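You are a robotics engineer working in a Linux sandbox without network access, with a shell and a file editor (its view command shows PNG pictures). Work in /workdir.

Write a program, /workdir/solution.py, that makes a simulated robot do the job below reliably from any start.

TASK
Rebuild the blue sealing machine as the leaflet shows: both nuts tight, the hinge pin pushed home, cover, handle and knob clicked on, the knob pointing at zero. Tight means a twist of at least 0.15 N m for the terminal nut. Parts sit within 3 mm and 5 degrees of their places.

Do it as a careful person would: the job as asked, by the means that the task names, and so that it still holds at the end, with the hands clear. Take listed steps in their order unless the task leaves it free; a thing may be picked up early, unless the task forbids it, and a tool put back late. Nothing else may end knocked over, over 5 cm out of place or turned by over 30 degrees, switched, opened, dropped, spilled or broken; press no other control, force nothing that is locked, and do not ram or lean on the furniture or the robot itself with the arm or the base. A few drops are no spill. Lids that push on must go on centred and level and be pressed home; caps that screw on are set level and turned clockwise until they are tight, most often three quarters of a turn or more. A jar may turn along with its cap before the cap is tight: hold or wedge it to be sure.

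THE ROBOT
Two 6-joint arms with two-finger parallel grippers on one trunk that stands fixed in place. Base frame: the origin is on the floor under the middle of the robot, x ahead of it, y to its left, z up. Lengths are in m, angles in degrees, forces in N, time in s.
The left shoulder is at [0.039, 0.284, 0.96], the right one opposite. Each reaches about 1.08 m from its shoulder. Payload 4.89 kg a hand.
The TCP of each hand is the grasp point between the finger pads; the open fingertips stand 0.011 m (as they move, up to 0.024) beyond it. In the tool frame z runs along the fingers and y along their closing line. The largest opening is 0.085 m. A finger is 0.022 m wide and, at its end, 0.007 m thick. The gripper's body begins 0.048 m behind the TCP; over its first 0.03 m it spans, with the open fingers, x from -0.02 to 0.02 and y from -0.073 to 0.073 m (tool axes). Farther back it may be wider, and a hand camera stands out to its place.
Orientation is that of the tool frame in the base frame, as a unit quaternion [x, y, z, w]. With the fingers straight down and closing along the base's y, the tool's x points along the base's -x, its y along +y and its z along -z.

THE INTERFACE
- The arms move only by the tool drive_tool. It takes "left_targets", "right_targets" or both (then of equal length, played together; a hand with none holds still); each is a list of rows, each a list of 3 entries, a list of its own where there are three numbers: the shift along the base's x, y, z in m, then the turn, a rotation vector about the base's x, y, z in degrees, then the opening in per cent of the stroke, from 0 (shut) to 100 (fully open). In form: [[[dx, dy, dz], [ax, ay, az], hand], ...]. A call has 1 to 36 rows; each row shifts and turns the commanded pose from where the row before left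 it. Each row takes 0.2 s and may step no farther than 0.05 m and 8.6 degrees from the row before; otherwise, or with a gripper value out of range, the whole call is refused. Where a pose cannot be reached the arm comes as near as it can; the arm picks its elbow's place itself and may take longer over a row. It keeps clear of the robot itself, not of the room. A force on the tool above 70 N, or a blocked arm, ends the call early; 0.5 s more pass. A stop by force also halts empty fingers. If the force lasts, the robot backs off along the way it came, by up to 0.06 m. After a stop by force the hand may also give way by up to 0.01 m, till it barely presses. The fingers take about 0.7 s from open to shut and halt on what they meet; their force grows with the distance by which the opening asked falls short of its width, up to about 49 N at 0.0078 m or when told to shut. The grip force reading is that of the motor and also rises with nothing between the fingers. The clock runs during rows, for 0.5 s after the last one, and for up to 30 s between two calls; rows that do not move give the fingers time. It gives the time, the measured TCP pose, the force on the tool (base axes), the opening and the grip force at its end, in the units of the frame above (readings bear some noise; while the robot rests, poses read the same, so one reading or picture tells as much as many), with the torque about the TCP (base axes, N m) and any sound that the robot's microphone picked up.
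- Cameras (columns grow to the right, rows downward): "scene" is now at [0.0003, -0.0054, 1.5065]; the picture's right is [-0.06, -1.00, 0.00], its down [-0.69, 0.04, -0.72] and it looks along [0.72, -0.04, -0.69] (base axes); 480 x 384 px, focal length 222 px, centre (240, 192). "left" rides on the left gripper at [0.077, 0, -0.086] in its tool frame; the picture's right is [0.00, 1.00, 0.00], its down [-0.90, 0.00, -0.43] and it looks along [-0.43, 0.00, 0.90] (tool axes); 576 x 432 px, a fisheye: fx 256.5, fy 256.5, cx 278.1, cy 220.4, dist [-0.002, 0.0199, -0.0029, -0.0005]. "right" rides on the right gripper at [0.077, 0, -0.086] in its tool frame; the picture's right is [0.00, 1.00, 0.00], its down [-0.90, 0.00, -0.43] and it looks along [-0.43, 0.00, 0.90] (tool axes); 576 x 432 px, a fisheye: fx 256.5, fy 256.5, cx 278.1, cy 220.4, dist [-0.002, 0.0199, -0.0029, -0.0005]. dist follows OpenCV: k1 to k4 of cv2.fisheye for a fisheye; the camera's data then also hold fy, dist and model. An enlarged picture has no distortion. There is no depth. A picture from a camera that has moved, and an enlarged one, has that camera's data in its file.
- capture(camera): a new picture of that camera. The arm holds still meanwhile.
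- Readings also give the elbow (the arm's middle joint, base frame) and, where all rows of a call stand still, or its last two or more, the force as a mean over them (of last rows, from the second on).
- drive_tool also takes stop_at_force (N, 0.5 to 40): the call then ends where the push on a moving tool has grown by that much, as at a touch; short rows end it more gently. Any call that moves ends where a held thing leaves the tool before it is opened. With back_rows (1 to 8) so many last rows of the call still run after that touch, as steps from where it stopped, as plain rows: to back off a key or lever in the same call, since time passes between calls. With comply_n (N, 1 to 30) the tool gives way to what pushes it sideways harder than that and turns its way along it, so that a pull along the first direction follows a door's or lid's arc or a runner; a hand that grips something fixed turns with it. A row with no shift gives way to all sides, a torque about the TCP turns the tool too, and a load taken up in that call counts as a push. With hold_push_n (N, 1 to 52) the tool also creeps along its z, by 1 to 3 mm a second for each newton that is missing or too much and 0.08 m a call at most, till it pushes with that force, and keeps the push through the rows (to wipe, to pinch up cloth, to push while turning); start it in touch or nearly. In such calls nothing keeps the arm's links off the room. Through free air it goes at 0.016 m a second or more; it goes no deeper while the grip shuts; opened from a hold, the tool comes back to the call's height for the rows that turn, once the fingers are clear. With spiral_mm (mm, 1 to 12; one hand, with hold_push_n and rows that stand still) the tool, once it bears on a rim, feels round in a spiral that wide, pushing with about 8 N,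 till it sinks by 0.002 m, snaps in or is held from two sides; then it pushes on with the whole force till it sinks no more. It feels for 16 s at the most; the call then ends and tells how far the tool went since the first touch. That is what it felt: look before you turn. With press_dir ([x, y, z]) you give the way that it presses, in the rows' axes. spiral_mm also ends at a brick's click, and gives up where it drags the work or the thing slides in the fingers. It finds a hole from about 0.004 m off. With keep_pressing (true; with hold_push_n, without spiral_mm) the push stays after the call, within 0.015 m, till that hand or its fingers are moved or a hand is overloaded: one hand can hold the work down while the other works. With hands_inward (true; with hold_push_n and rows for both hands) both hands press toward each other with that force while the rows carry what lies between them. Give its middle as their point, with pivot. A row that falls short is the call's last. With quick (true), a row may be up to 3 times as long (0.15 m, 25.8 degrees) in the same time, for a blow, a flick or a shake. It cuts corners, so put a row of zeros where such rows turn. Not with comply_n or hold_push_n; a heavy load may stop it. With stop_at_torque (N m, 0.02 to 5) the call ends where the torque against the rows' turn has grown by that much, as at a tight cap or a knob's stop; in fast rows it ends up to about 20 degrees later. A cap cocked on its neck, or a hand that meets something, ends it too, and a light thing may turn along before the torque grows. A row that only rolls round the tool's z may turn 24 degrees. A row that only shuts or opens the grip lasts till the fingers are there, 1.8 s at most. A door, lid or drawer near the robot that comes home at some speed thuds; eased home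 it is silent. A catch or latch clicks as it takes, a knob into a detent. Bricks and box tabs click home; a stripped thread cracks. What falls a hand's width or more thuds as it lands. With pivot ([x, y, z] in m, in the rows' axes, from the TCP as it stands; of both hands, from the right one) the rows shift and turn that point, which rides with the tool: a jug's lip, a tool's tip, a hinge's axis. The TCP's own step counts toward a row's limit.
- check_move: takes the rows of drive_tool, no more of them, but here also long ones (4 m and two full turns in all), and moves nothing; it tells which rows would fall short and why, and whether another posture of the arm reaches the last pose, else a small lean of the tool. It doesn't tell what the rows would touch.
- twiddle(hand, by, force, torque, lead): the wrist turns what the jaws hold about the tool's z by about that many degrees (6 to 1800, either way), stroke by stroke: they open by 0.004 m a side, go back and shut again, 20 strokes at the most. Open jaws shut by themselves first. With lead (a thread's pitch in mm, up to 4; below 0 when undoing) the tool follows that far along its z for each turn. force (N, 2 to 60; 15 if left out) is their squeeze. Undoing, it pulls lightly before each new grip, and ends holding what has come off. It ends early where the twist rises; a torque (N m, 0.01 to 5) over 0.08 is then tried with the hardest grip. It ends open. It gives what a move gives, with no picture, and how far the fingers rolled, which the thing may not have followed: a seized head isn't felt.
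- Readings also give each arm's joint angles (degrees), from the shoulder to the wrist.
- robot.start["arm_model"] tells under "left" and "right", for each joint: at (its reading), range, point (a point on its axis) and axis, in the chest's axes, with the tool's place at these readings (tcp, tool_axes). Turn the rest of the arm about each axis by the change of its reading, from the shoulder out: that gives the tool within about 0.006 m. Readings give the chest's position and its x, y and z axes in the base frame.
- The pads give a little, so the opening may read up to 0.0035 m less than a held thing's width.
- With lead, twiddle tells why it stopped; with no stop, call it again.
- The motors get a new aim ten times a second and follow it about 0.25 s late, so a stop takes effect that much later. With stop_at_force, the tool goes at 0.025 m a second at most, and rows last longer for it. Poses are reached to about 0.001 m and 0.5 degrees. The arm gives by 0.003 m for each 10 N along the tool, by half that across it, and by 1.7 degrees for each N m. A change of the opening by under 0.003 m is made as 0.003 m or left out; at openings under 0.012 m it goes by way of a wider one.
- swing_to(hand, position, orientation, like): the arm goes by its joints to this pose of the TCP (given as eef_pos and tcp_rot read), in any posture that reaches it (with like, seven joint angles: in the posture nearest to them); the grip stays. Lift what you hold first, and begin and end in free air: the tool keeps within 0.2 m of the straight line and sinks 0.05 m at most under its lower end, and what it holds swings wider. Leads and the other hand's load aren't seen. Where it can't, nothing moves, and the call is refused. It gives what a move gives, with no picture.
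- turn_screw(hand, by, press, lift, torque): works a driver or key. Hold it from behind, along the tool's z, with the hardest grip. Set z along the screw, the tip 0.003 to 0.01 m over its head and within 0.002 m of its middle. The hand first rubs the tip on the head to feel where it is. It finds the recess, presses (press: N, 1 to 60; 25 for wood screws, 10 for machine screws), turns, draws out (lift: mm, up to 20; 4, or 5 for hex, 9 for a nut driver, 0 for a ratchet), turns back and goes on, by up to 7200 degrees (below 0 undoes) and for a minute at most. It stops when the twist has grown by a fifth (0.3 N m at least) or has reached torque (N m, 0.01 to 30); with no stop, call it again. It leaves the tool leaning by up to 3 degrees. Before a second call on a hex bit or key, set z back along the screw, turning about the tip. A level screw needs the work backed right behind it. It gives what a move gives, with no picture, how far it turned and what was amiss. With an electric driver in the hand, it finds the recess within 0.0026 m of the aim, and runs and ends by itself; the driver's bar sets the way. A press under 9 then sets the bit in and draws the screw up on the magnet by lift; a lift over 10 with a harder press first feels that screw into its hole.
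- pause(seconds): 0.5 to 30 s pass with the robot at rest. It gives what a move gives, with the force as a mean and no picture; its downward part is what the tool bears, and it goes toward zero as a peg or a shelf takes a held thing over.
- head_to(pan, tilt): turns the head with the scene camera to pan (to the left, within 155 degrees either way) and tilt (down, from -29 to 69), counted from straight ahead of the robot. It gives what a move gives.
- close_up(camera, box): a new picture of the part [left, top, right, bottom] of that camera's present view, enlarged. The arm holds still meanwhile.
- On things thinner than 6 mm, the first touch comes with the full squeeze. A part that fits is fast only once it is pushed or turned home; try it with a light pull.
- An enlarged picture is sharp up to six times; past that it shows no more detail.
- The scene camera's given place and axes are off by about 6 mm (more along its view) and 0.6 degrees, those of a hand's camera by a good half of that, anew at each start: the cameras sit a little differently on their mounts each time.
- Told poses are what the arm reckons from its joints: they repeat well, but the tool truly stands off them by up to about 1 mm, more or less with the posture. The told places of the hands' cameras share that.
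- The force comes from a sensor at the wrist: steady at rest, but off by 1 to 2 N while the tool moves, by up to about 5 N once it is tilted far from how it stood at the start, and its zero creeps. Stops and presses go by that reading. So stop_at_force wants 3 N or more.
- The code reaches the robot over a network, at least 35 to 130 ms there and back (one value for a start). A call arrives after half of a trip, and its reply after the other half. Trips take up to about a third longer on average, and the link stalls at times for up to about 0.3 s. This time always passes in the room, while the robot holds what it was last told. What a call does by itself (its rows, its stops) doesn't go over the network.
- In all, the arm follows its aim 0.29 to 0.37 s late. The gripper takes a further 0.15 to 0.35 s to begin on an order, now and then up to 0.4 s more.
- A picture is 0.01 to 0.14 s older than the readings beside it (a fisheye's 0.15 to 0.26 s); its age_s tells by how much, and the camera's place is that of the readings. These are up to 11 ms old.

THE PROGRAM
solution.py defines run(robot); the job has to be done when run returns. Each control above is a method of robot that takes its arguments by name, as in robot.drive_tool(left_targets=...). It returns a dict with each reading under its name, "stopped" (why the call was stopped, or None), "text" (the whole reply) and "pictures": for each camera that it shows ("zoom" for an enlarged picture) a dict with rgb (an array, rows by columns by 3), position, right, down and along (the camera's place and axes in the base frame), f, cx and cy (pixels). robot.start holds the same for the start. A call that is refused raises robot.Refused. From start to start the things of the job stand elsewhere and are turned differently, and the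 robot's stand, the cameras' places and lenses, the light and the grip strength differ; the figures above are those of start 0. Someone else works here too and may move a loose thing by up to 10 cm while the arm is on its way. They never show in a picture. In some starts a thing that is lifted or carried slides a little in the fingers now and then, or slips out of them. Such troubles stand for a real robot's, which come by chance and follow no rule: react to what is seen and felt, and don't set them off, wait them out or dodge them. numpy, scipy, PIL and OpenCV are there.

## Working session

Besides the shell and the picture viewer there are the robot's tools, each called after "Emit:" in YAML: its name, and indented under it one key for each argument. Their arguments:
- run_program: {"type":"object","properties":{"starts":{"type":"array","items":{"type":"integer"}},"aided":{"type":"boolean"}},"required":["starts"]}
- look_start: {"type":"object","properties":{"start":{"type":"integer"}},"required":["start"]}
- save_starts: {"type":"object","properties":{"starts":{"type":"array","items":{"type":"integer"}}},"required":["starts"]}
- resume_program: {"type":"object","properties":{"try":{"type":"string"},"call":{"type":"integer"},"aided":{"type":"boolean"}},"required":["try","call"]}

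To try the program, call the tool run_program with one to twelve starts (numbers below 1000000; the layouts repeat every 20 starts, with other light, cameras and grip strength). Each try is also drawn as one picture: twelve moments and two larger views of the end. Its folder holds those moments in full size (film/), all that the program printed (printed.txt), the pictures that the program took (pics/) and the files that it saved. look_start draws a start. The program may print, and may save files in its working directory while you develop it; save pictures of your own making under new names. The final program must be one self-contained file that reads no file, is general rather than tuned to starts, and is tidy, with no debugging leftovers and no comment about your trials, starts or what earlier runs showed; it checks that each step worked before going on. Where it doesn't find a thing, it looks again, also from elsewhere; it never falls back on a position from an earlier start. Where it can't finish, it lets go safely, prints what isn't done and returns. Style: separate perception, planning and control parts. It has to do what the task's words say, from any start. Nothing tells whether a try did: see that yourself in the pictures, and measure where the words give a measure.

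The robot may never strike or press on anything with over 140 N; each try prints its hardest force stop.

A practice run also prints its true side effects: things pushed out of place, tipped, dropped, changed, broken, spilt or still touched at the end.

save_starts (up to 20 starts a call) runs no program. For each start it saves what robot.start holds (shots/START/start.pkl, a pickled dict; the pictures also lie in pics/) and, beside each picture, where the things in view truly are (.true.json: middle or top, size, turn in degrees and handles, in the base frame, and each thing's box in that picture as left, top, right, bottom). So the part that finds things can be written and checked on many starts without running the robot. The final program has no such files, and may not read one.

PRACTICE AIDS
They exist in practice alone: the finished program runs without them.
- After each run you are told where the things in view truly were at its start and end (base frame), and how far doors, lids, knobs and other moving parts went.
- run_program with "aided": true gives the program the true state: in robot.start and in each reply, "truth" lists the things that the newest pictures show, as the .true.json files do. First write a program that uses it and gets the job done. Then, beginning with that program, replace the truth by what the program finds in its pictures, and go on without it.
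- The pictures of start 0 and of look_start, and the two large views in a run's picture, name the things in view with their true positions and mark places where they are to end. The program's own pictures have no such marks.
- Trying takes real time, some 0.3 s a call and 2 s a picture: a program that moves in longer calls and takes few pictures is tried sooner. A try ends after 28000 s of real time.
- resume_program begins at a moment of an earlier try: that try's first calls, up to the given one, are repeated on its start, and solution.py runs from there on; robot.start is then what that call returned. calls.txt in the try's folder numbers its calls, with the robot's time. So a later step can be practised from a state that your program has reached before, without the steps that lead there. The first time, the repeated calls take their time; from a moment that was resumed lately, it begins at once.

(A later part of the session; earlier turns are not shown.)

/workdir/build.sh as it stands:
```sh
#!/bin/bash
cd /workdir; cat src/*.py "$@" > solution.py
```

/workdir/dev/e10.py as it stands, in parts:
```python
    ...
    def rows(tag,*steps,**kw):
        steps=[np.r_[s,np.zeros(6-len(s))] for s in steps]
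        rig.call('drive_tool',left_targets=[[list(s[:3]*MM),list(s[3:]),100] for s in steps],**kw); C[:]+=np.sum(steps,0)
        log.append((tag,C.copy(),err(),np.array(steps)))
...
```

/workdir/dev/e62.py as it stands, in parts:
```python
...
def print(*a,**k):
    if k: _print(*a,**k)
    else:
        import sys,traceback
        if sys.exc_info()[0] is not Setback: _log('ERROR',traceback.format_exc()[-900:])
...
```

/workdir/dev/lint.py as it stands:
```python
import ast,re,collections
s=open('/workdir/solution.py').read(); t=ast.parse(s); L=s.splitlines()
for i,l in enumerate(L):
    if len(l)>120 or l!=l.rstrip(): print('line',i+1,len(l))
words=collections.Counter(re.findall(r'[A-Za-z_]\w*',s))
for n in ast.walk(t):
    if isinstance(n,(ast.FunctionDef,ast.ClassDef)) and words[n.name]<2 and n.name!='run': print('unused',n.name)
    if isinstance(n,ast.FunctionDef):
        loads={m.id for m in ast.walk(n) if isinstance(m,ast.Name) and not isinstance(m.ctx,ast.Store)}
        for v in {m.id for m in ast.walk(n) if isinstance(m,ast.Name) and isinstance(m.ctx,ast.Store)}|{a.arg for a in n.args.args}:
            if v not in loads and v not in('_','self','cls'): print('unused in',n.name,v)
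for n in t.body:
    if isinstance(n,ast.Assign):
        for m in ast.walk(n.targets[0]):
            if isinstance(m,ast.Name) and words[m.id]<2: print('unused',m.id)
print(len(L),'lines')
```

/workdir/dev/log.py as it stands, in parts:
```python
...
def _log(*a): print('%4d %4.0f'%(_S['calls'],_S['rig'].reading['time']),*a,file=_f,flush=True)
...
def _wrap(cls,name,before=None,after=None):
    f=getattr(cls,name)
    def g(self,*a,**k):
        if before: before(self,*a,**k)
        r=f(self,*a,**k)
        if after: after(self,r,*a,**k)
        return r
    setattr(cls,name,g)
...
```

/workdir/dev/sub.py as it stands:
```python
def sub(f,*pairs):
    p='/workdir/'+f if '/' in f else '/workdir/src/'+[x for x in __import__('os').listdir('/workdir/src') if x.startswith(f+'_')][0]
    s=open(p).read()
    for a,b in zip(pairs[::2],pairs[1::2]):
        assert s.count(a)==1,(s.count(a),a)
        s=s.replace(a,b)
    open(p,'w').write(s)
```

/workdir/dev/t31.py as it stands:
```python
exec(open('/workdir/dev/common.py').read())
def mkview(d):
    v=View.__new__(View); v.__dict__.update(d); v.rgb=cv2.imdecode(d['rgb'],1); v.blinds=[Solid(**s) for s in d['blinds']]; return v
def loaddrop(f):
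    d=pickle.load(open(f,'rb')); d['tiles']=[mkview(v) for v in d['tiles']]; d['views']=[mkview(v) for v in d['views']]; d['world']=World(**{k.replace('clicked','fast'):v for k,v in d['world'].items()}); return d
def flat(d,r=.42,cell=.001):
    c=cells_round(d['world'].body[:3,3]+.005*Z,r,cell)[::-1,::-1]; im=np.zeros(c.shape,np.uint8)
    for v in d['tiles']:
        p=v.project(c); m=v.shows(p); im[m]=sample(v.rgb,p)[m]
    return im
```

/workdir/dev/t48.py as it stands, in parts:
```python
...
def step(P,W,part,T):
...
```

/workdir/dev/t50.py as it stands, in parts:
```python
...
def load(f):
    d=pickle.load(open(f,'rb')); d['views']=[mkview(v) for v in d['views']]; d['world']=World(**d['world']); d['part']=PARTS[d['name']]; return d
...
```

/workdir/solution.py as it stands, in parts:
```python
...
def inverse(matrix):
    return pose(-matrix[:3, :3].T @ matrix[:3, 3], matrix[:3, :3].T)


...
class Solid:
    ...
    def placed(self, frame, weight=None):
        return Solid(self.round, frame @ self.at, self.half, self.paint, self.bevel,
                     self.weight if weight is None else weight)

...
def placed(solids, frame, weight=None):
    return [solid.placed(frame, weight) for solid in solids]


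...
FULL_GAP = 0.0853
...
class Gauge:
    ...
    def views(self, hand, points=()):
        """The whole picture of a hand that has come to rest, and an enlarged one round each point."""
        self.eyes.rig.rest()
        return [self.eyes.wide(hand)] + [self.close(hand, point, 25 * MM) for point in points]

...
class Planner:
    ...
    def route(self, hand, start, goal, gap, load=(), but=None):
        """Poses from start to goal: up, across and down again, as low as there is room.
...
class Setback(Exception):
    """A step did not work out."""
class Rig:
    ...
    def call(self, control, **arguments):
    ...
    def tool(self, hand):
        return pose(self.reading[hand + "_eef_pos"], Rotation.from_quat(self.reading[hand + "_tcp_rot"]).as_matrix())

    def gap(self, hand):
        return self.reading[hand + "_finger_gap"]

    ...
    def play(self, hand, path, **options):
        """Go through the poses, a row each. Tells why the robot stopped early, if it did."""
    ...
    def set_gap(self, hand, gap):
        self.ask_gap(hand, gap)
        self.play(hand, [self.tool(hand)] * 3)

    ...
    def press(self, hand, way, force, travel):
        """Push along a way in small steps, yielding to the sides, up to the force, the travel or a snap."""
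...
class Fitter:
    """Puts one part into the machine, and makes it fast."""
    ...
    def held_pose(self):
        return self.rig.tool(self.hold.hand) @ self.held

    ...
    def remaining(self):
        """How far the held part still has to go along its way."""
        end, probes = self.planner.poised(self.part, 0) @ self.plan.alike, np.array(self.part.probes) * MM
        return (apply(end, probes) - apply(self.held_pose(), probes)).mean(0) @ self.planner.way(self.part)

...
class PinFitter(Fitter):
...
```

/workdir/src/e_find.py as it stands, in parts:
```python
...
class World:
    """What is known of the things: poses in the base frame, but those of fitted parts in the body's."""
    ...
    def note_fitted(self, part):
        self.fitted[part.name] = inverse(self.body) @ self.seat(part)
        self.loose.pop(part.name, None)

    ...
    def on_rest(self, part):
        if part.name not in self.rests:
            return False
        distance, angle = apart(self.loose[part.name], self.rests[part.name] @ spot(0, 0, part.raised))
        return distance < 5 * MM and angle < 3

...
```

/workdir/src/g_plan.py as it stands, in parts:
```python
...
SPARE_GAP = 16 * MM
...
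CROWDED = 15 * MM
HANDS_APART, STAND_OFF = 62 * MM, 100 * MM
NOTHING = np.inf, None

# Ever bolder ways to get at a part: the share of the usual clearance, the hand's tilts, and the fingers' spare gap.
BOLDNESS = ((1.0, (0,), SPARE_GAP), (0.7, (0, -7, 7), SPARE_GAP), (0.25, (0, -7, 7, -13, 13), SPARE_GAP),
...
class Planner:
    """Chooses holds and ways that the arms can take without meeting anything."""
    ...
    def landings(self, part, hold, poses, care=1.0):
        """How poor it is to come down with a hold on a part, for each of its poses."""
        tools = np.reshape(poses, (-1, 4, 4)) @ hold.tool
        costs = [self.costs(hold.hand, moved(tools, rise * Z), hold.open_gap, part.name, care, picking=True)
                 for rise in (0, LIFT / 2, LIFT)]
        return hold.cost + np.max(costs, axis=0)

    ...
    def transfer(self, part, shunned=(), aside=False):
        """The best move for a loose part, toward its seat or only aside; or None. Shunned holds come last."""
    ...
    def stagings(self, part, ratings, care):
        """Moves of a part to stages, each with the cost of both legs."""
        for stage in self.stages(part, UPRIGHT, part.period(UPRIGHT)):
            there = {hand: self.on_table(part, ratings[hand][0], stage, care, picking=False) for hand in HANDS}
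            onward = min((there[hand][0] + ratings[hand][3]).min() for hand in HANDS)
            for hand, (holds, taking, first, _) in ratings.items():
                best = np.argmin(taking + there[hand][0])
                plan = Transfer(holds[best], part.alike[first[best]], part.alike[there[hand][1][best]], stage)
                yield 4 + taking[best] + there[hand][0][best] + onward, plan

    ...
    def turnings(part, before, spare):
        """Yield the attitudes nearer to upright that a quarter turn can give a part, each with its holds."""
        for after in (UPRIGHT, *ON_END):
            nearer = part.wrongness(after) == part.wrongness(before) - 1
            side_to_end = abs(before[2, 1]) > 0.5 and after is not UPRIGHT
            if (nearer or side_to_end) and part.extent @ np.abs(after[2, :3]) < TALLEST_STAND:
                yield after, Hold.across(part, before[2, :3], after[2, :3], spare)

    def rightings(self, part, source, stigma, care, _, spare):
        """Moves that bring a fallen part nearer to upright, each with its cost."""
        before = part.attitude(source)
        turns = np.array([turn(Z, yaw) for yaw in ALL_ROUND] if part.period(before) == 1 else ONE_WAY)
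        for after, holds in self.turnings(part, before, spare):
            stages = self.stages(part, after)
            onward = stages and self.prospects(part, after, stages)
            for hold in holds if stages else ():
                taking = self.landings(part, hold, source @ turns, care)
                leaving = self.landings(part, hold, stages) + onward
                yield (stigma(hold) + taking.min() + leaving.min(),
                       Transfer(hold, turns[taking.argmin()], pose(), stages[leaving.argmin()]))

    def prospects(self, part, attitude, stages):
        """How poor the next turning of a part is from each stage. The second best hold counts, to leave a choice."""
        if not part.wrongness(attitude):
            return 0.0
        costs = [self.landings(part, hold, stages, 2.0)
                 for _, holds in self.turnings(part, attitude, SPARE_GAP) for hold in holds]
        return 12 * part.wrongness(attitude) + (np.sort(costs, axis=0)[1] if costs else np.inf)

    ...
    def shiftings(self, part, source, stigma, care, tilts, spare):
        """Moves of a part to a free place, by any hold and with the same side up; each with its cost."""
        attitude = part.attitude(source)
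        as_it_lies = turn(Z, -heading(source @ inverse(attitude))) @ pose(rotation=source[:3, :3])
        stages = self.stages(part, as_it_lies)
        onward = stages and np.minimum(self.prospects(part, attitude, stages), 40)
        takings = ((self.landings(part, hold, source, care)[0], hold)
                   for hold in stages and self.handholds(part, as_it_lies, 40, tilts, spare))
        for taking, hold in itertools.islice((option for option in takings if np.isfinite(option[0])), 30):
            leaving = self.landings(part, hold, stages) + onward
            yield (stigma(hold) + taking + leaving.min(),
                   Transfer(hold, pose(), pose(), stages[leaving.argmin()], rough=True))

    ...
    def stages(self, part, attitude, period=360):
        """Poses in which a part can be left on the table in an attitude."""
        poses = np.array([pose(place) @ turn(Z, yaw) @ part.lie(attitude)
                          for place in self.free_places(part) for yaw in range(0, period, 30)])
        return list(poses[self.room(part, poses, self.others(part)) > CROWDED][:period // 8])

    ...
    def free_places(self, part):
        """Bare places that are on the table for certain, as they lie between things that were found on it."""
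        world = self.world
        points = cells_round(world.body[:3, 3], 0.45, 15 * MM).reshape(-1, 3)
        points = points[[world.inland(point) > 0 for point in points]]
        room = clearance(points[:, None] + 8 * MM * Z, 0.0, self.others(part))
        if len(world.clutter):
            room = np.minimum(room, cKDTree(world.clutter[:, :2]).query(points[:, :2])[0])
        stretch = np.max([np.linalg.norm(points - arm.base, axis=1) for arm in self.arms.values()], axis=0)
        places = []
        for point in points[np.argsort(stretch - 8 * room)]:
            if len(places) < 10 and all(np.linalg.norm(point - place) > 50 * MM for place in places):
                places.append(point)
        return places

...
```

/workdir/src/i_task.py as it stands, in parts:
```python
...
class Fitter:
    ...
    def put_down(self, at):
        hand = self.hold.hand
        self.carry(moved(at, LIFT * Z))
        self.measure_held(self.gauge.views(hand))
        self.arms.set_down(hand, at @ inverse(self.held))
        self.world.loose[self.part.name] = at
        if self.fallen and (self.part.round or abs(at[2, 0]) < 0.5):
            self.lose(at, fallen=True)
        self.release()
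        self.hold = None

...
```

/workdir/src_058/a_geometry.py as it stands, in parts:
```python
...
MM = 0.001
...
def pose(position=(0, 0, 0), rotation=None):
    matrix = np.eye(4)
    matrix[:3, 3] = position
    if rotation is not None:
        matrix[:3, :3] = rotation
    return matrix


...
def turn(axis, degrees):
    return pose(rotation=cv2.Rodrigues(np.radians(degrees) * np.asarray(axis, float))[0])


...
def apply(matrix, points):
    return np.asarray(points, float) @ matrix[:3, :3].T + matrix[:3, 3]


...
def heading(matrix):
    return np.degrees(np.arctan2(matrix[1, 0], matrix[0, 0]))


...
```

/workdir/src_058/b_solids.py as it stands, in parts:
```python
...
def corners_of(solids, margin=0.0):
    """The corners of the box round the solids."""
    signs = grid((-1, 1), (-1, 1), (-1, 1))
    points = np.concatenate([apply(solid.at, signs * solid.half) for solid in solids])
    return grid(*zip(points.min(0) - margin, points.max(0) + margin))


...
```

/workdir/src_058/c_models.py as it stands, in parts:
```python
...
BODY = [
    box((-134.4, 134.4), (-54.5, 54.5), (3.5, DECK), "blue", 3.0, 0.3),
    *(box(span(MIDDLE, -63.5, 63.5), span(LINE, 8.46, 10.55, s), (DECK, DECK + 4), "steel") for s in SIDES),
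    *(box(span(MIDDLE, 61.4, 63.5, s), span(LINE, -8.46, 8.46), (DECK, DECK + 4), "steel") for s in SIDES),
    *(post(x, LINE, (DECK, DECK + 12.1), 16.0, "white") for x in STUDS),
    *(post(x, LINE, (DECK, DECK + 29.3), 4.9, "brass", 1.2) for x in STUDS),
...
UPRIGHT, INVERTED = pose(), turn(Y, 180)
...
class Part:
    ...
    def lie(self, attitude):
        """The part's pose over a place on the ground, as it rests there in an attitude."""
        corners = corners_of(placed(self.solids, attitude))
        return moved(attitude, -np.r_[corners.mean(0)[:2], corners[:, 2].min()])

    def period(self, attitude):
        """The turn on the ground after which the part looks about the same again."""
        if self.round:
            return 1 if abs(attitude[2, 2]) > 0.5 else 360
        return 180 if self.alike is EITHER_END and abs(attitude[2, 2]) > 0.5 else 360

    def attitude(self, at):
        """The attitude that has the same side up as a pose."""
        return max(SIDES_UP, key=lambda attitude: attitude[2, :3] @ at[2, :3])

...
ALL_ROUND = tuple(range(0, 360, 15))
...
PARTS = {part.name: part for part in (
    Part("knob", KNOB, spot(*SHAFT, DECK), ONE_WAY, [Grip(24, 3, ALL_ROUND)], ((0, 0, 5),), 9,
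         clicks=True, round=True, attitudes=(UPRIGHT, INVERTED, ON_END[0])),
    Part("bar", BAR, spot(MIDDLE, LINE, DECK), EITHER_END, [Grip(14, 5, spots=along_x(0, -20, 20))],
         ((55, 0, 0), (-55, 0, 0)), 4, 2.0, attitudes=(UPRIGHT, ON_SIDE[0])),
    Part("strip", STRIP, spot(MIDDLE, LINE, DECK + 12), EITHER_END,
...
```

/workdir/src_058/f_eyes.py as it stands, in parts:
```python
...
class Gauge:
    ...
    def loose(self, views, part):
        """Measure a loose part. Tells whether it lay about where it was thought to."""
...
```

```bash
cd /workdir && export OMP_NUM_THREADS=1 OPENBLAS_NUM_THREADS=1; cat > dev/t56.py <<'E'
src=open('/workdir/dev/t48.py').read()
exec(open('/workdir/dev/t31.py').read()); exec('def step'+src.split('def step')[1].split('def one')[0])
Ws=pickle.load(open('/workdir/dev/worlds.pkl','rb')); rng=np.random.default_rng(1); names=['knob','bar','first nut','second nut','cover','handle']
for c in range(40):
    s=c%20; d,S=Ws[s]; W=World(**copy.deepcopy(d)); P=Planner(S,W); part=PARTS[names[c%6]]
    if len(W.trodden)<12: W.trodden=[a[:3,3] for a in W.loose.values()]+list(apply(W.body,corners_of(BODY[:1])))
    for n,p in PARTS.items():
        if p is part: break
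        W.note_fitted(p)
    W.loose[part.name]=pose(W.loose[part.name][:3,3])@turn(Z,heading(W.loose[part.name])+rng.uniform(-15,15))@part.lie(part.attitudes[rng.integers(1,len(part.attitudes))]); o='%d %s:'%(s,part.name[:3])
    for k in range(6):
        T=P.transfer(part)
        if T is None: o+=' NONE'; break
        r=step(P,W,part,T); o+=' '+('NOROUTE' if 'NOROUTE' in r else 'seat' if T.stage is None else '%.0f'%(W.inland(T.stage[:3,3])*100))
        if T.stage is None: break
    print(o,flush=True,file=open(sys.argv[1],'a'))
E
rm -f /tmp/o1 /tmp/o2; ./build.sh; timeout 500 python3 dev/t56.py /tmp/o1 & sleep 8
python3 - <<'E'
exec(open('/workdir/dev/sub.py').read())
sub('g','''        points = points[[world.inland(point) > 0 for point in points]]
''','''        inland = np.array([world.inland(point) for point in points])
        points, inland = points[inland > 0], inland[inland > 0]
''','np.argsort(stretch - 8 * room)','np.argsort(stretch - 8 * room - 4 * np.minimum(inland, 40 * MM))')
sub('i','''        if self.fallen and (self.part.round or abs(at[2, 0]) < 0.5):''','''        if self.fallen and (self.part.round or abs(at[2, 0]) < 0.5) and not self.world.on_rest(self.part):''')
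E
./build.sh; time timeout 500 python3 dev/t56.py /tmp/o2; wait; paste /tmp/o1 /tmp/o2 | column -t -s $'\t'
```

```text
real	4m9.935s
user	7m43.115s
sys	0m19.129s
bash: column: command not found
```

```bash
paste -d'|' /tmp/o1 /tmp/o2
```

```text
0 kno: 5 5 seat|0 kno: 5 5 seat
1 bar: 1 seat|1 bar: 4 seat
2 fir: 1 1 seat|2 fir: 4 4 seat
3 sec: 0 seat|3 sec: 4 seat
4 cov: 2 1 seat|4 cov: 4 4 seat
5 han: -0 0 seat|5 han: 3 3 seat
6 kno: 10 9 seat|6 kno: 10 9 seat
7 bar: 0 seat|7 bar: 3 seat
8 fir: 1 seat|8 fir: 4 seat
9 sec: 1 0 seat|9 sec: 5 5 seat
10 cov: -0 0 seat|10 cov: 4 4 seat
11 han: 1 1 1 seat|11 han: 4 4 4 seat
12 kno: 1 seat|12 kno: 4 seat
13 bar: 0 seat|13 bar: 1 seat
14 fir: 1 0 seat|14 fir: 5 4 seat
15 sec: 2 1 seat|15 sec: 4 4 seat
16 cov: 1 1 seat|16 cov: 7 4 seat
17 han: 1 0 seat|17 han: 7 4 seat
18 kno: 4 seat|18 kno: 4 seat
19 bar: 1 seat|19 bar: 2 seat
0 fir: 1 1 seat|0 fir: 4 5 seat
1 sec: 1 1 seat|1 sec: 4 3 seat
2 cov: 1 1 seat|2 cov: 4 4 seat
3 han: 0 seat|3 han: 4 seat
4 kno: 4 seat|4 kno: 9 seat
5 bar: 0 seat|5 bar: 0 seat
6 fir: 0 seat|6 fir: 9 seat
7 sec: 2 0 seat|7 sec: 1 1 1 1 1 1
8 cov: 1 1 seat|8 cov: 5 4 seat
9 han: -0 0 seat|9 han: 4 5 seat
10 kno: 6 5 seat|10 kno: 6 5 seat
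11 bar: 1 seat|11 bar: 3 seat
12 fir: 0 seat|12 fir: 5 seat
13 sec: 1 seat|13 sec: 4 seat
14 cov: 1 seat|14 cov: 4 seat
15 han: 1 seat|15 han: 4 seat
16 kno: 1 0 seat|16 kno: 6 4 seat
17 bar: 0 seat|17 bar: 7 seat
18 fir: 1 0 seat|18 fir: 4 5 seat
19 sec: 1 1 seat|19 sec: 5 5 seat
```

```bash
cd /workdir && export OMP_NUM_THREADS=1 OPENBLAS_NUM_THREADS=1; sed -e 's/^    for k in range(6):/    if c!=27: continue\n    print(part.attitude(W.loose[part.name])[2],[(np.round(p[:2],2).tolist(),round(W.inland(p)*100)) for p in P.free_places(part)])\n    for k in range(3):/' -e 's/^        if T.stage is None: break/        print(r,T.stage is not None and np.round(T.stage[:2,3],2))\n        if T.stage is None: break/' dev/t56.py > /tmp/t.py; time python3 /tmp/t.py /dev/stdout
```

```text
[-0.  0. -1.  0.] [([0.68, 0.05], 1), ([0.74, -0.09], 3), ([0.71, -0.01], 3), ([0.92, 0.0], 6), ([0.8, -0.09], 3), ([0.92, -0.06], 5), ([0.92, 0.06], 4), ([0.73, 0.33], 5), ([0.7, 0.11], 4), ([0.79, 0.35], 10)]
lRw23 u0,0,1 [0.68 0.05]
lRw23 u0,0,1 [0.68 0.05]
lRw23 u0,0,1 [0.68 0.05]
real	0m17.457s
user	0m17.403s
sys	0m0.040s
```

```bash
cd /workdir && export OMP_NUM_THREADS=1 OPENBLAS_NUM_THREADS=1; python3 - <<'E'
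exec(open('/workdir/dev/sub.py').read())
sub('g','> CROWDED][:period // 8])','> CROWDED])','for stage in self.stages(part, UPRIGHT, part.period(UPRIGHT)):','for stage in self.stages(part, UPRIGHT, part.period(UPRIGHT))[:36]:')
E
grep -n "def period" -A6 src/c_models.py; ./build.sh; rm -f /tmp/o2; (timeout 560 python3 dev/t56.py /tmp/o2 & timeout 560 python3 dev/t15.py $(seq 0 19); wait); cat /tmp/o2 | tr '\n' ';'
```

```text
224:    def period(self, attitude):
225-        """The turn on the ground after which the part looks about the same again."""
226-        if self.round:
227-            return 1 if abs(attitude[2, 2]) > 0.5 else 360
228-        return 180 if self.alike is EITHER_END and abs(attitude[2, 2]) > 0.5 else 360
229-
230-    def attitude(self, at):
0: look left | R0 | R0 | R0 | L0 s120 L0 | L10 s120 R0 | L0 | R0 | R0 | L0 t5
1: look right | R0 | R0 | R0 | L0 s120 L0 | L20 s120 R0 | R0 | R0 | R0 | L20 t5
2: look right | R0 | R0 | R0 | L10 s120 R0 | R10 s120 R0 | R10 | R0 | R0 | L20 t5
3: look right | R0 | R0 | R0 | L0 s120 L0 | R0 s120 R0 | L10 | R0 | R0 | L10 t5
4: look right | R0 | R0 | R0 | L0 s120 R0 | R10 s120 R0 | L10 | R0 | R0 | L20T7 t6
5: look left | R0 | R0 | R0 | L10 s120 R0 | L10 s120 L0 | L0 | R-10 | R-20 | L10 t7
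6: look left | R10 | L0 | L0 | L0 s120 L0 | R0 s120 R0 | L0 | R0 | R0 | L10 t6
7: look left | R20 | L0 | L0 | L0 s120 L0 | L0 s120 L0 | L0 | L0 | L0 | L10 t5
8: look left | R10 | L10 | L0 | L0 s120 L0 | R0 s120 R0 | L0 | R0 | R0 | L0 t5
9: look right | R20 | R0 | R0 | L0 s120 L0 | R10 s120 R10 | R0 | R0 | R20 | L10 t5
10: look right | R10 | R0 | R0 | L0 s120 L0 | R10 s120 R10 | R0 | R0 | R20 | L30 t6
11: look right | R10 | stage L20 R-20 | R20 | L20 s90 L20 | R20 s120 R10 | R-30 | R10 | R0 | L20 t6
12: look right | R0 | R0 | R0 | R10 s120 R0 | L10 s120 R0 | R0 | R0 | R-10 | L30 t6
13: look right | R20 | R20 | R20 | L10 s105 L20 | R10 s120 R10 | L30 | R10 | R0 | L30 t6
14: look left | R0 | L0 | L0 | L0 s120 L0 | L0 s120 L0 | L0 | R0 | R0 | L0 t6
15: look right | R10 | L10 | L20 | L10 s120 L10 | L20 s120 R10 | L10 | R10 | R0 | L10 t6
16: look left | R20 | L10 | L10 | L10 s120 L10 | L20 s120 R20 | L10 | R20 | R0 | L30 t6
17: look left | R10 | L10 | L0 | L20 s120 L0 | L10 s120 L20 | L0 | L-30 | R10 | L0 t8
18: look left | R0 | L0 | R0 | L0 s120 L0 | L10 s120 R0 | L0 | R0 | R0 | L0 t5
19: look right | R0 | R10 | R10 | L10 s120 L20 | L20 s120 R0 | R-30 | R10 | R10 | L20 t6
0 kno: 5 5 seat;1 bar: 4 seat;2 fir: 4 4 seat;3 sec: 4 seat;4 cov: 4 4 seat;5 han: 3 3 seat;6 kno: 10 9 seat;7 bar: 3 seat;8 fir: 4 seat;9 sec: 5 5 seat;10 cov: 4 4 seat;11 han: 4 2 3 seat;12 kno: 4 seat;13 bar: 1 seat;14 fir: 5 4 seat;15 sec: 4 4 seat;16 cov: 7 4 seat;17 han: 7 4 seat;18 kno: 4 seat;19 bar: 2 seat;0 fir: 4 5 seat;1 sec: 4 3 seat;2 cov: 4 4 seat;3 han: 4 seat;4 kno: 9 seat;5 bar: 0 seat;6 fir: 9 seat;7 sec: 1 1 1 1 1 1;8 cov: 5 4 seat;9 han: 4 5 seat;10 kno: 6 5 seat;11 bar: 3 seat;12 fir: 5 seat;13 sec: 4 seat;14 cov: 4 seat;15 han: 4 seat;16 kno: 6 3 seat;17 bar: 7 seat;18 fir: 4 5 seat;19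 sec: 5 5 seat;
```

```bash
cd /workdir && export OMP_NUM_THREADS=1 OPENBLAS_NUM_THREADS=1; sed -e 's/^    for k in range(6):/    if c!=27: continue\n    exec(open("\/tmp\/x.py").read())\n    for k in range(0):/' dev/t56.py > /tmp/t.py; cat > /tmp/x.py <<'E'
source=W.loose[part.name]; before=part.attitude(source); np.set_printoptions(precision=1,suppress=True,linewidth=200)
for after,holds in P.turnings(part,before,SPARE_GAP):
    st=P.stages(part,after); on=P.prospects(part,after,st); lv=np.min([P.landings(part,h,st) for h in holds],0)
    tk=min(P.landings(part,h,source@np.array([turn(Z,y) for y in ALL_ROUND])).min() for h in holds)
    print(after[2,:3],len(st),tk); pl=np.array([a[:2,3] for a in st])
    for q in np.unique(pl.round(2),axis=0)[::1]:
        pass
    for p in P.free_places(part):
        m=np.linalg.norm(pl-p[:2],axis=1)<.02; print(p[:2].round(2).tolist(),on[m],lv[m])
    break
print(W.body[:3,3],{n:a[:2,3].round(2).tolist() for n,a in {**W.loose,**W.rests}.items()})
E
python3 /tmp/t.py /dev/null
```

```text
[1. 0. 0.] 110 0.0
[0.68, 0.05] [12. inf 12. inf inf inf inf inf inf inf 12. 12.] [inf inf inf inf  0.  0.  0. inf  0. inf inf inf]
[0.74, -0.09] [ inf  inf  inf  inf  inf 12.6  inf  inf  inf  inf  inf  inf] [3.5 inf inf inf inf inf inf inf inf inf 0.  0. ]
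[0.71, -0.01] [inf inf inf inf inf inf inf inf inf inf inf inf] [inf inf inf inf inf inf inf inf inf inf inf 4.7]
[0.92, 0.0] [inf inf inf inf inf inf inf inf inf inf inf inf] [inf inf inf inf inf inf inf inf inf inf inf inf]
[0.8, -0.09] [ inf  inf  inf 12.  12.1  inf  inf  inf  inf  inf  inf  inf] [inf inf inf inf inf 0.  inf inf 0.  0.  0.  4.4]
[0.92, -0.06] [inf inf inf inf inf inf inf inf inf inf inf inf] [inf inf inf inf inf inf inf inf inf inf inf inf]
[0.92, 0.06] [inf inf inf inf inf inf inf inf inf inf inf inf] [inf inf inf inf inf inf inf inf inf inf inf inf]
[0.73, 0.33] [13.3  inf  inf  inf  inf  inf  inf  inf 12.  12.  12.  12. ] [inf 0.6 0.  0.  0.  0.  0.  inf inf inf inf inf]
[0.7, 0.11] [12. inf] [inf  0.]
[0.79, 0.35] [12. inf inf inf inf inf inf inf inf 12. 12. 12.] [inf inf 0.1 0.  0.  0.  0.  inf inf inf inf inf]
[0.8 0.2 0.7] {'second nut': [0.79, 0.35], 'cover': [0.71, 0.48], 'arm': [0.7, -0.12], 'pin': [0.79, -0.02], 'handle': [0.87, 0.44], 'strip': [0.65, 0.19]}
```

```bash
cd /workdir && export OMP_NUM_THREADS=1 OPENBLAS_NUM_THREADS=1; python3 - <<'E'
exec(open('/workdir/dev/sub.py').read())
sub('g','''            onward = stages and self.prospects(part, after, stages)
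''','''            onward = stages and np.minimum(self.prospects(part, after, stages), DETOUR if part.round else np.inf)
''','np.minimum(self.prospects(part, attitude, stages), 40)','np.minimum(self.prospects(part, attitude, stages), DETOUR)',
'NOTHING = np.inf, None\n','NOTHING = np.inf, None\nDETOUR = 40  # the cost of having to shift a part once more\n')
E
./build.sh; python3 dev/lint.py; sed -e 's/^    for k in range(6):/    if c not in (27,2,9,14): continue\n    for k in range(6):/' dev/t56.py > /tmp/t.py; time python3 /tmp/t.py /dev/stdout; cat dev/e76.py; tail -22 dev/log.py | cut -c1-260
```

```text
2867 lines
rig.rest()
for h in HANDS: rig.openings[h]=100*min(rig.gap(h)/FULL_GAP,1); arms.lift(h)
F=PinFitter(scout,PARTS['pin']); F.lose(world.loose['pin'],fallen=True); F.hemmed=True; F.astray=True
try: F.install()
except Setback as s: print('gave up',s)
arms.park(*HANDS)
_wrap(Fitter,'seek',None,lambda F,r,*a:_tr())
_wrap(Fitter,'install',None,lambda F,r:_tr())
_wrap(Rig,'rock',None,lambda R,r,h,*a:_log('  rocked F',_v(R.force(h),0)))
_wrap(Planner,'drag',None,lambda P,r,part:_log(' drag',r and (r[0],_v((inverse(P.world.body)@r[1])[:3,3]*1000),_v(r[1][:3,2]@P.world.body[:3,:3],2),_v(r[2]@P.world.body[:3,:3]*1000)),'from',_v((inverse(P.world.body)@P.world.loose[part.name])[:3,3]*1000)))
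_wrap(Arms,'tug',None,lambda A,r,h:_log('  tug',r,_v(A.rig.force(h),1)))
_run=run
def run(robot):
    _S['start']=robot.start
    if not _os.path.exists('/workdir/resume.txt'): _run(robot)
    else:
        _w=open('/workdir/resume.txt').read().split(); st=_p.load(open(_w[0],'rb')); _S['calls']=st['calls']; _S['start']=st['start']
        rig=Rig(robot); rig.openings=st['op']; _S['rig']=rig; _w[1:] or rig.rest(); world=World(**{k:v for k,v in st['world'].items() if k!='fast'}); eyes=Eyes.__new__(Eyes)
        eyes.rig,eyes.corrections,eyes.mounts,eyes.lenses=rig,st['cor'],st['mounts'],{}
        for k,d in st['lenses'].items(): eyes.lenses[k]=View.__new__(View); eyes.lenses[k].__dict__.update(d)
        arms=Arms(rig,Planner(st['start'],world)); scout=Scout(arms,Gauge(eyes,world))
        if _w[1:]: return exec(open(_w[1]).read(),dict(globals(),**locals()))
        try:
            for n in PARTS:
                if n not in world.fitted: FITTERS.get(n,Fitter)(scout,PARTS[n]).install()
        except Setback as s: print('gave up',s)
        arms.park(*HANDS)
    _log('END real %.0f cpu %.0f'%(_t.time()-_S['t0'],_t.process_time()))
real	0m19.932s
user	0m19.845s
sys	0m0.084s
```

```bash
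cd /workdir && export OMP_NUM_THREADS=1 OPENBLAS_NUM_THREADS=1; rm -f /tmp/o3; python3 /tmp/t.py /tmp/o3; cat /tmp/o3; sed -n 1003,1014p runs/058_start55/calls.txt; grep "=====" runs/058_start55/log.txt; awk '/===== pin/,/===== handle/' runs/043_start60/log.txt | cut -c1-120 | tail -50
```

```text
2 fir: 4 4 seat
9 sec: 5 5 seat
14 fir: 5 4 seat
7 sec: 1 2 1 seat
1003 2040.5 s pause
1004 2040.6 s capture
1005 2041.9 s drive_tool
1006 2042.8 s drive_tool
1007 2044.6 s drive_tool
1008 2045.7 s drive_tool
1009 2046.7 s pause
1010 2046.7 s capture
1011 2046.8 s close_up
1012 2046.8 s close_up
1013 2049.9 s drive_tool
1014 2051.0 s drive_tool
  29   37 ===== knob real 71 cpu 14
 190  406 ===== bar real 765 cpu 148
 247  487 ===== strip real 905 cpu 165
 320  602 ===== first nut real 1140 cpu 197
 380  712 ===== second nut real 1331 cpu 228
 513  981 ===== cover real 1840 cpu 321
 667 1284 ===== arm real 2329 cpu 391
 829 1804 ===== pin real 3641 cpu 752
1094 2166 ===== handle real 4142 cpu 823
 491  852    f066_loose d -0.4 -0.1 0.1 0.0 -0.0 0.3 sup 0.87 n 42
 494  854    f067_loose d 0.5 0.3 -0.4 -0.0 -0.0 -0.3 sup 0.78 n 150
 494  854    f068_loose d -0.4 0.0 0.1 0.0 -0.0 0.4 sup 0.87 n 44
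 496  858   shut gap 15.6 force 51
 502  864    f069_held d -1.4 0.2 1.6 -0.0 0.1 -0.3 sup 0.82 n 283
 502  864    f070_held d -1.6 0.2 1.8 -0.0 0.2 -0.3 sup 0.82 n 286
 502  864    f071_machine d -0.1 0.3 -0.3 0.1 0.1 -0.1 sup 0.71 n 186
 509  875   aligned -0.22 0.40 0.02 -0.21 0.22 0.05
 511  877       0.0 -47.0 -0.1 -0.0 -0.0 0.2 F 0 0 0 M 0.03 0.06 0.00 gap 15.6
 512  878       0.4 -44.9 0.2 -0.0 -0.0 0.2 F -0 -0 1 M 0.05 -0.03 -0.01 gap 15.6
 513  879       -0.1 -44.1 0.2 -0.2 -0.0 0.2 F -3 -1 1 M 0.05 -0.06 -0.05 gap 15.6
 514  880       0.1 -42.5 0.2 -0.2 -0.0 0.3 F -6 -1 1 M 0.09 -0.04 0.00 gap 15.6
 515  881       -0.0 -42.0 0.0 -0.3 -0.0 0.1 F -7 -2 1 M 0.06 -0.03 -0.08 gap 15.6
 516  882       0.1 -41.6 0.1 -0.3 -0.0 0.1 F -8 -1 2 M 0.05 0.04 -0.01 gap 15.6
 517  883       0.0 -40.6 0.2 -0.3 -0.0 0.3 F -8 -1 1 M 0.05 0.00 0.01 gap 15.6
 519  884    f072_machine d 0.1 -0.0 0.5 0.0 0.1 -0.1 sup 0.54 n 62
 520  885       -0.1 -38.1 -0.3 -0.2 0.0 0.3 F -8 -1 1 M 0.05 0.02 -0.02 gap 15.6
 521  886       -0.1 -36.3 -0.3 -0.2 0.0 0.2 F -7 -2 0 M 0.02 0.11 -0.09 gap 15.6
 522  887       0.0 -34.5 -0.2 -0.2 0.0 0.3 F -8 -1 1 M 0.04 0.04 -0.01 gap 15.6
 523  888       0.1 -32.0 -0.5 -0.3 0.0 0.3 F -8 -1 2 M -0.01 0.02 -0.04 gap 15.6
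 525  889    f073_machine d 0.5 0.0 0.1 0.0 0.1 -0.1 sup 0.50 n 60
 525  889    f074_machine d 1.1 -3.6 0.5 0.0 0.0 -1.8 sup 0.53 n 62
 526  891       -0.2 -23.3 -1.1 -0.2 0.1 2.2 F -8 -0 2 M 0.02 0.04 0.01 gap 15.6
 527  892       -0.4 -21.3 -1.2 -0.2 0.1 2.2 F -8 -1 2 M 0.07 0.04 -0.01 gap 15.6
 528  893       -0.6 -19.9 -0.8 -0.4 0.1 2.1 F -8 -2 0 M 0.03 0.09 -0.07 gap 15.6
 529  894       -0.6 -17.4 -1.0 -0.3 0.2 2.2 F -8 -0 1 M 0.05 0.00 0.02 gap 15.6
 530  895       -0.6 -16.9 -0.8 -0.4 0.1 2.1 F -8 -2 -1 M -0.01 0.10 -0.06 gap 15.6
 532  896    f075_machine d -1.3 3.8 0.6 -0.0 -0.1 0.2 sup 0.50 n 78
 533  897       0.8 -19.2 -1.7 -0.4 0.2 2.1 F -8 -1 -1 M 0.10 0.08 0.02 gap 15.6
 534  898       0.5 -17.0 -1.8 -0.3 0.2 2.0 F -8 -2 1 M 0.09 0.06 -0.06 gap 15.6
 535  899       0.6 -14.6 -1.9 -0.3 0.3 2.1 F -9 -0 1 M 0.05 -0.02 0.03 gap 15.6
 536  900       0.5 -13.2 -2.0 -0.4 0.3 2.1 F -8 0 -0 M 0.07 0.05 0.03 gap 15.6
 538  901    f076_machine d 0.2 0.4 -0.1 -0.0 -0.1 0.3 sup 0.60 n 89
 539  902        F -7 -0 1 M 0.08 -0.02 0.03 gap 15.6
 540  903        F -3 0 -2 M 0.05 0.05 0.01 gap 15.6
 541  904        F -1 -0 -1 M 0.08 -0.04 0.02 gap 15.6
 547  908    f077_machine d -0.8 -0.4 -0.8 -0.1 0.2 1.1 sup 0.71 n 340
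 547  908    f078_fitted d 0.4 0.4 0.0 -0.0 -0.0 0.5 sup 0.85 n 137
 547  908    f079_fitted d 0.4 0.4 0.0 -0.0 -0.0 0.5 sup 0.85 n 137
 552  916    f080_machine d 1.0 -0.3 -0.9 -0.1 0.1 0.5 sup 0.80 n 269
 556  928        F 6 -1 2 M -0.11 0.42 -0.48 gap 56.8
 557  929        F 2 -1 3 M -0.19 0.63 -0.39 gap 56.8
 558  930        F 4 1 -6 M -0.04 0.01 -0.55 gap 56.8
 559  931        F -4 -3 3 M 0.06 -0.33 -0.49 gap 56.8
 560  932        F -3 -2 5 M -0.08 0.52 -0.43 gap 56.8
 566  937    f081_machine d 1.0 -0.1 0.0 -0.1 0.0 -0.5 sup 0.34 n 274
 566  937    f082_machine d 0.4 -3.8 -0.1 -0.0 0.2 -1.5 sup 0.70 n 316
 566  937    f083_fitted d 0.3 17.4 -1.0 0.1 0.0 0.1 sup 0.79 n 83
 566  937    f084_fitted d 0.3 17.4 -1.0 0.1 0.0 0.1 sup 0.79 n 83
 566  937 ===== handle real 2049 cpu 68
```

```bash
cd /workdir && cat > dev/e63.py <<'E'
# ---- development: drop one small part, and spoil the pin's push
_carry=Fitter.carry
def _rng(): return _S.setdefault('rng',np.random.default_rng(int(_S['start']['pictures']['scene']['rgb'].sum())+1))
def _drop(F,at):
    rig,part,hand,planner=F.rig,F.part,F.hold.hand,F.planner
    if 'victim' not in _S: _S['victim']=_rng().choice(['knob','knob','bar','strip','first nut','second nut','cover','handle'])
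    if part.name!=_S['victim'] or F is not _S['fitter']: return _carry(F,at)
    _S['victim']=None; path=planner.route(hand,rig.tool(hand),at@inverse(F.held),rig.gap(hand),placed(part.solids,F.held),part.name)
    k=int(_rng().integers(1,max(len(path)*2//3,2))); rows=[]; last=rig.tool(hand)
    for i,a in enumerate(path[:k+4]):
        rows.append([(a[:3,3]-last[:3,3]).tolist(),Rotation.from_matrix(a[:3,:3]@last[:3,:3].T).as_rotvec(degrees=True).tolist(),0 if i<k else min(100,100*(F.hold.width+.008)/FULL_GAP)]); last=a
    for f in range(0,len(rows),36): rig.call('drive_tool',**{hand+'_targets':rows[f:f+36]})
    rig.set_gap(hand,F.hold.open_gap); _log('DROP %d/%d'%(k,len(path)))
    F.gauge.views(hand); raise Setback("dropped")
Fitter.carry=_drop
_push=PinFitter.push_in
def _spoilt(F,way):
    hand,rig=F.hold.hand,F.rig; left=_rng().uniform(20,33)*MM
    rig.press(hand,way,24,F.remaining()-left)
    if F.remaining()>left+3*MM: return False
    bind=_rng().random()<.5; _log('SPOIL left %.1f bind %s'%(F.remaining()/MM,bind))
    if not bind: return True
    tip=apply(F.held_pose(),20*MM*Y); rig.play(hand,[pose(tip)@turn(Z,_rng().choice([-7,7]))@pose(-tip)@rig.tool(hand)])
    return _push(F,way)
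PinFitter.push_in=_spoilt
_wrap(PinFitter,'drive_on',lambda F,p:_log(' drive_on %.1f'%p))
_wrap(Fitter,'install',lambda F:_S.update(began=F.rig.reading['time']))
def _cap(S,*a):
    if S.rig.reading['time']-_S['began']>700: raise KeyError('too long')
_wrap(Scout,'examine',_cap)
VAIN_SEARCHES=1
E
ls resume.txt; ./build.sh dev/log.py dev/e63.py && python3 -c "exec(open('solution.py').read())"; rm -f log.txt; du -sh runs; for r in runs/058_*; do rm -rf $r/pics; done; rm -rf runs/0[0-3]*/pics runs/04[0-6]*/pics; du -sh runs
```

```text
4.3G	runs
3.5G	runs
ls: cannot access 'resume.txt': No such file or directory
```

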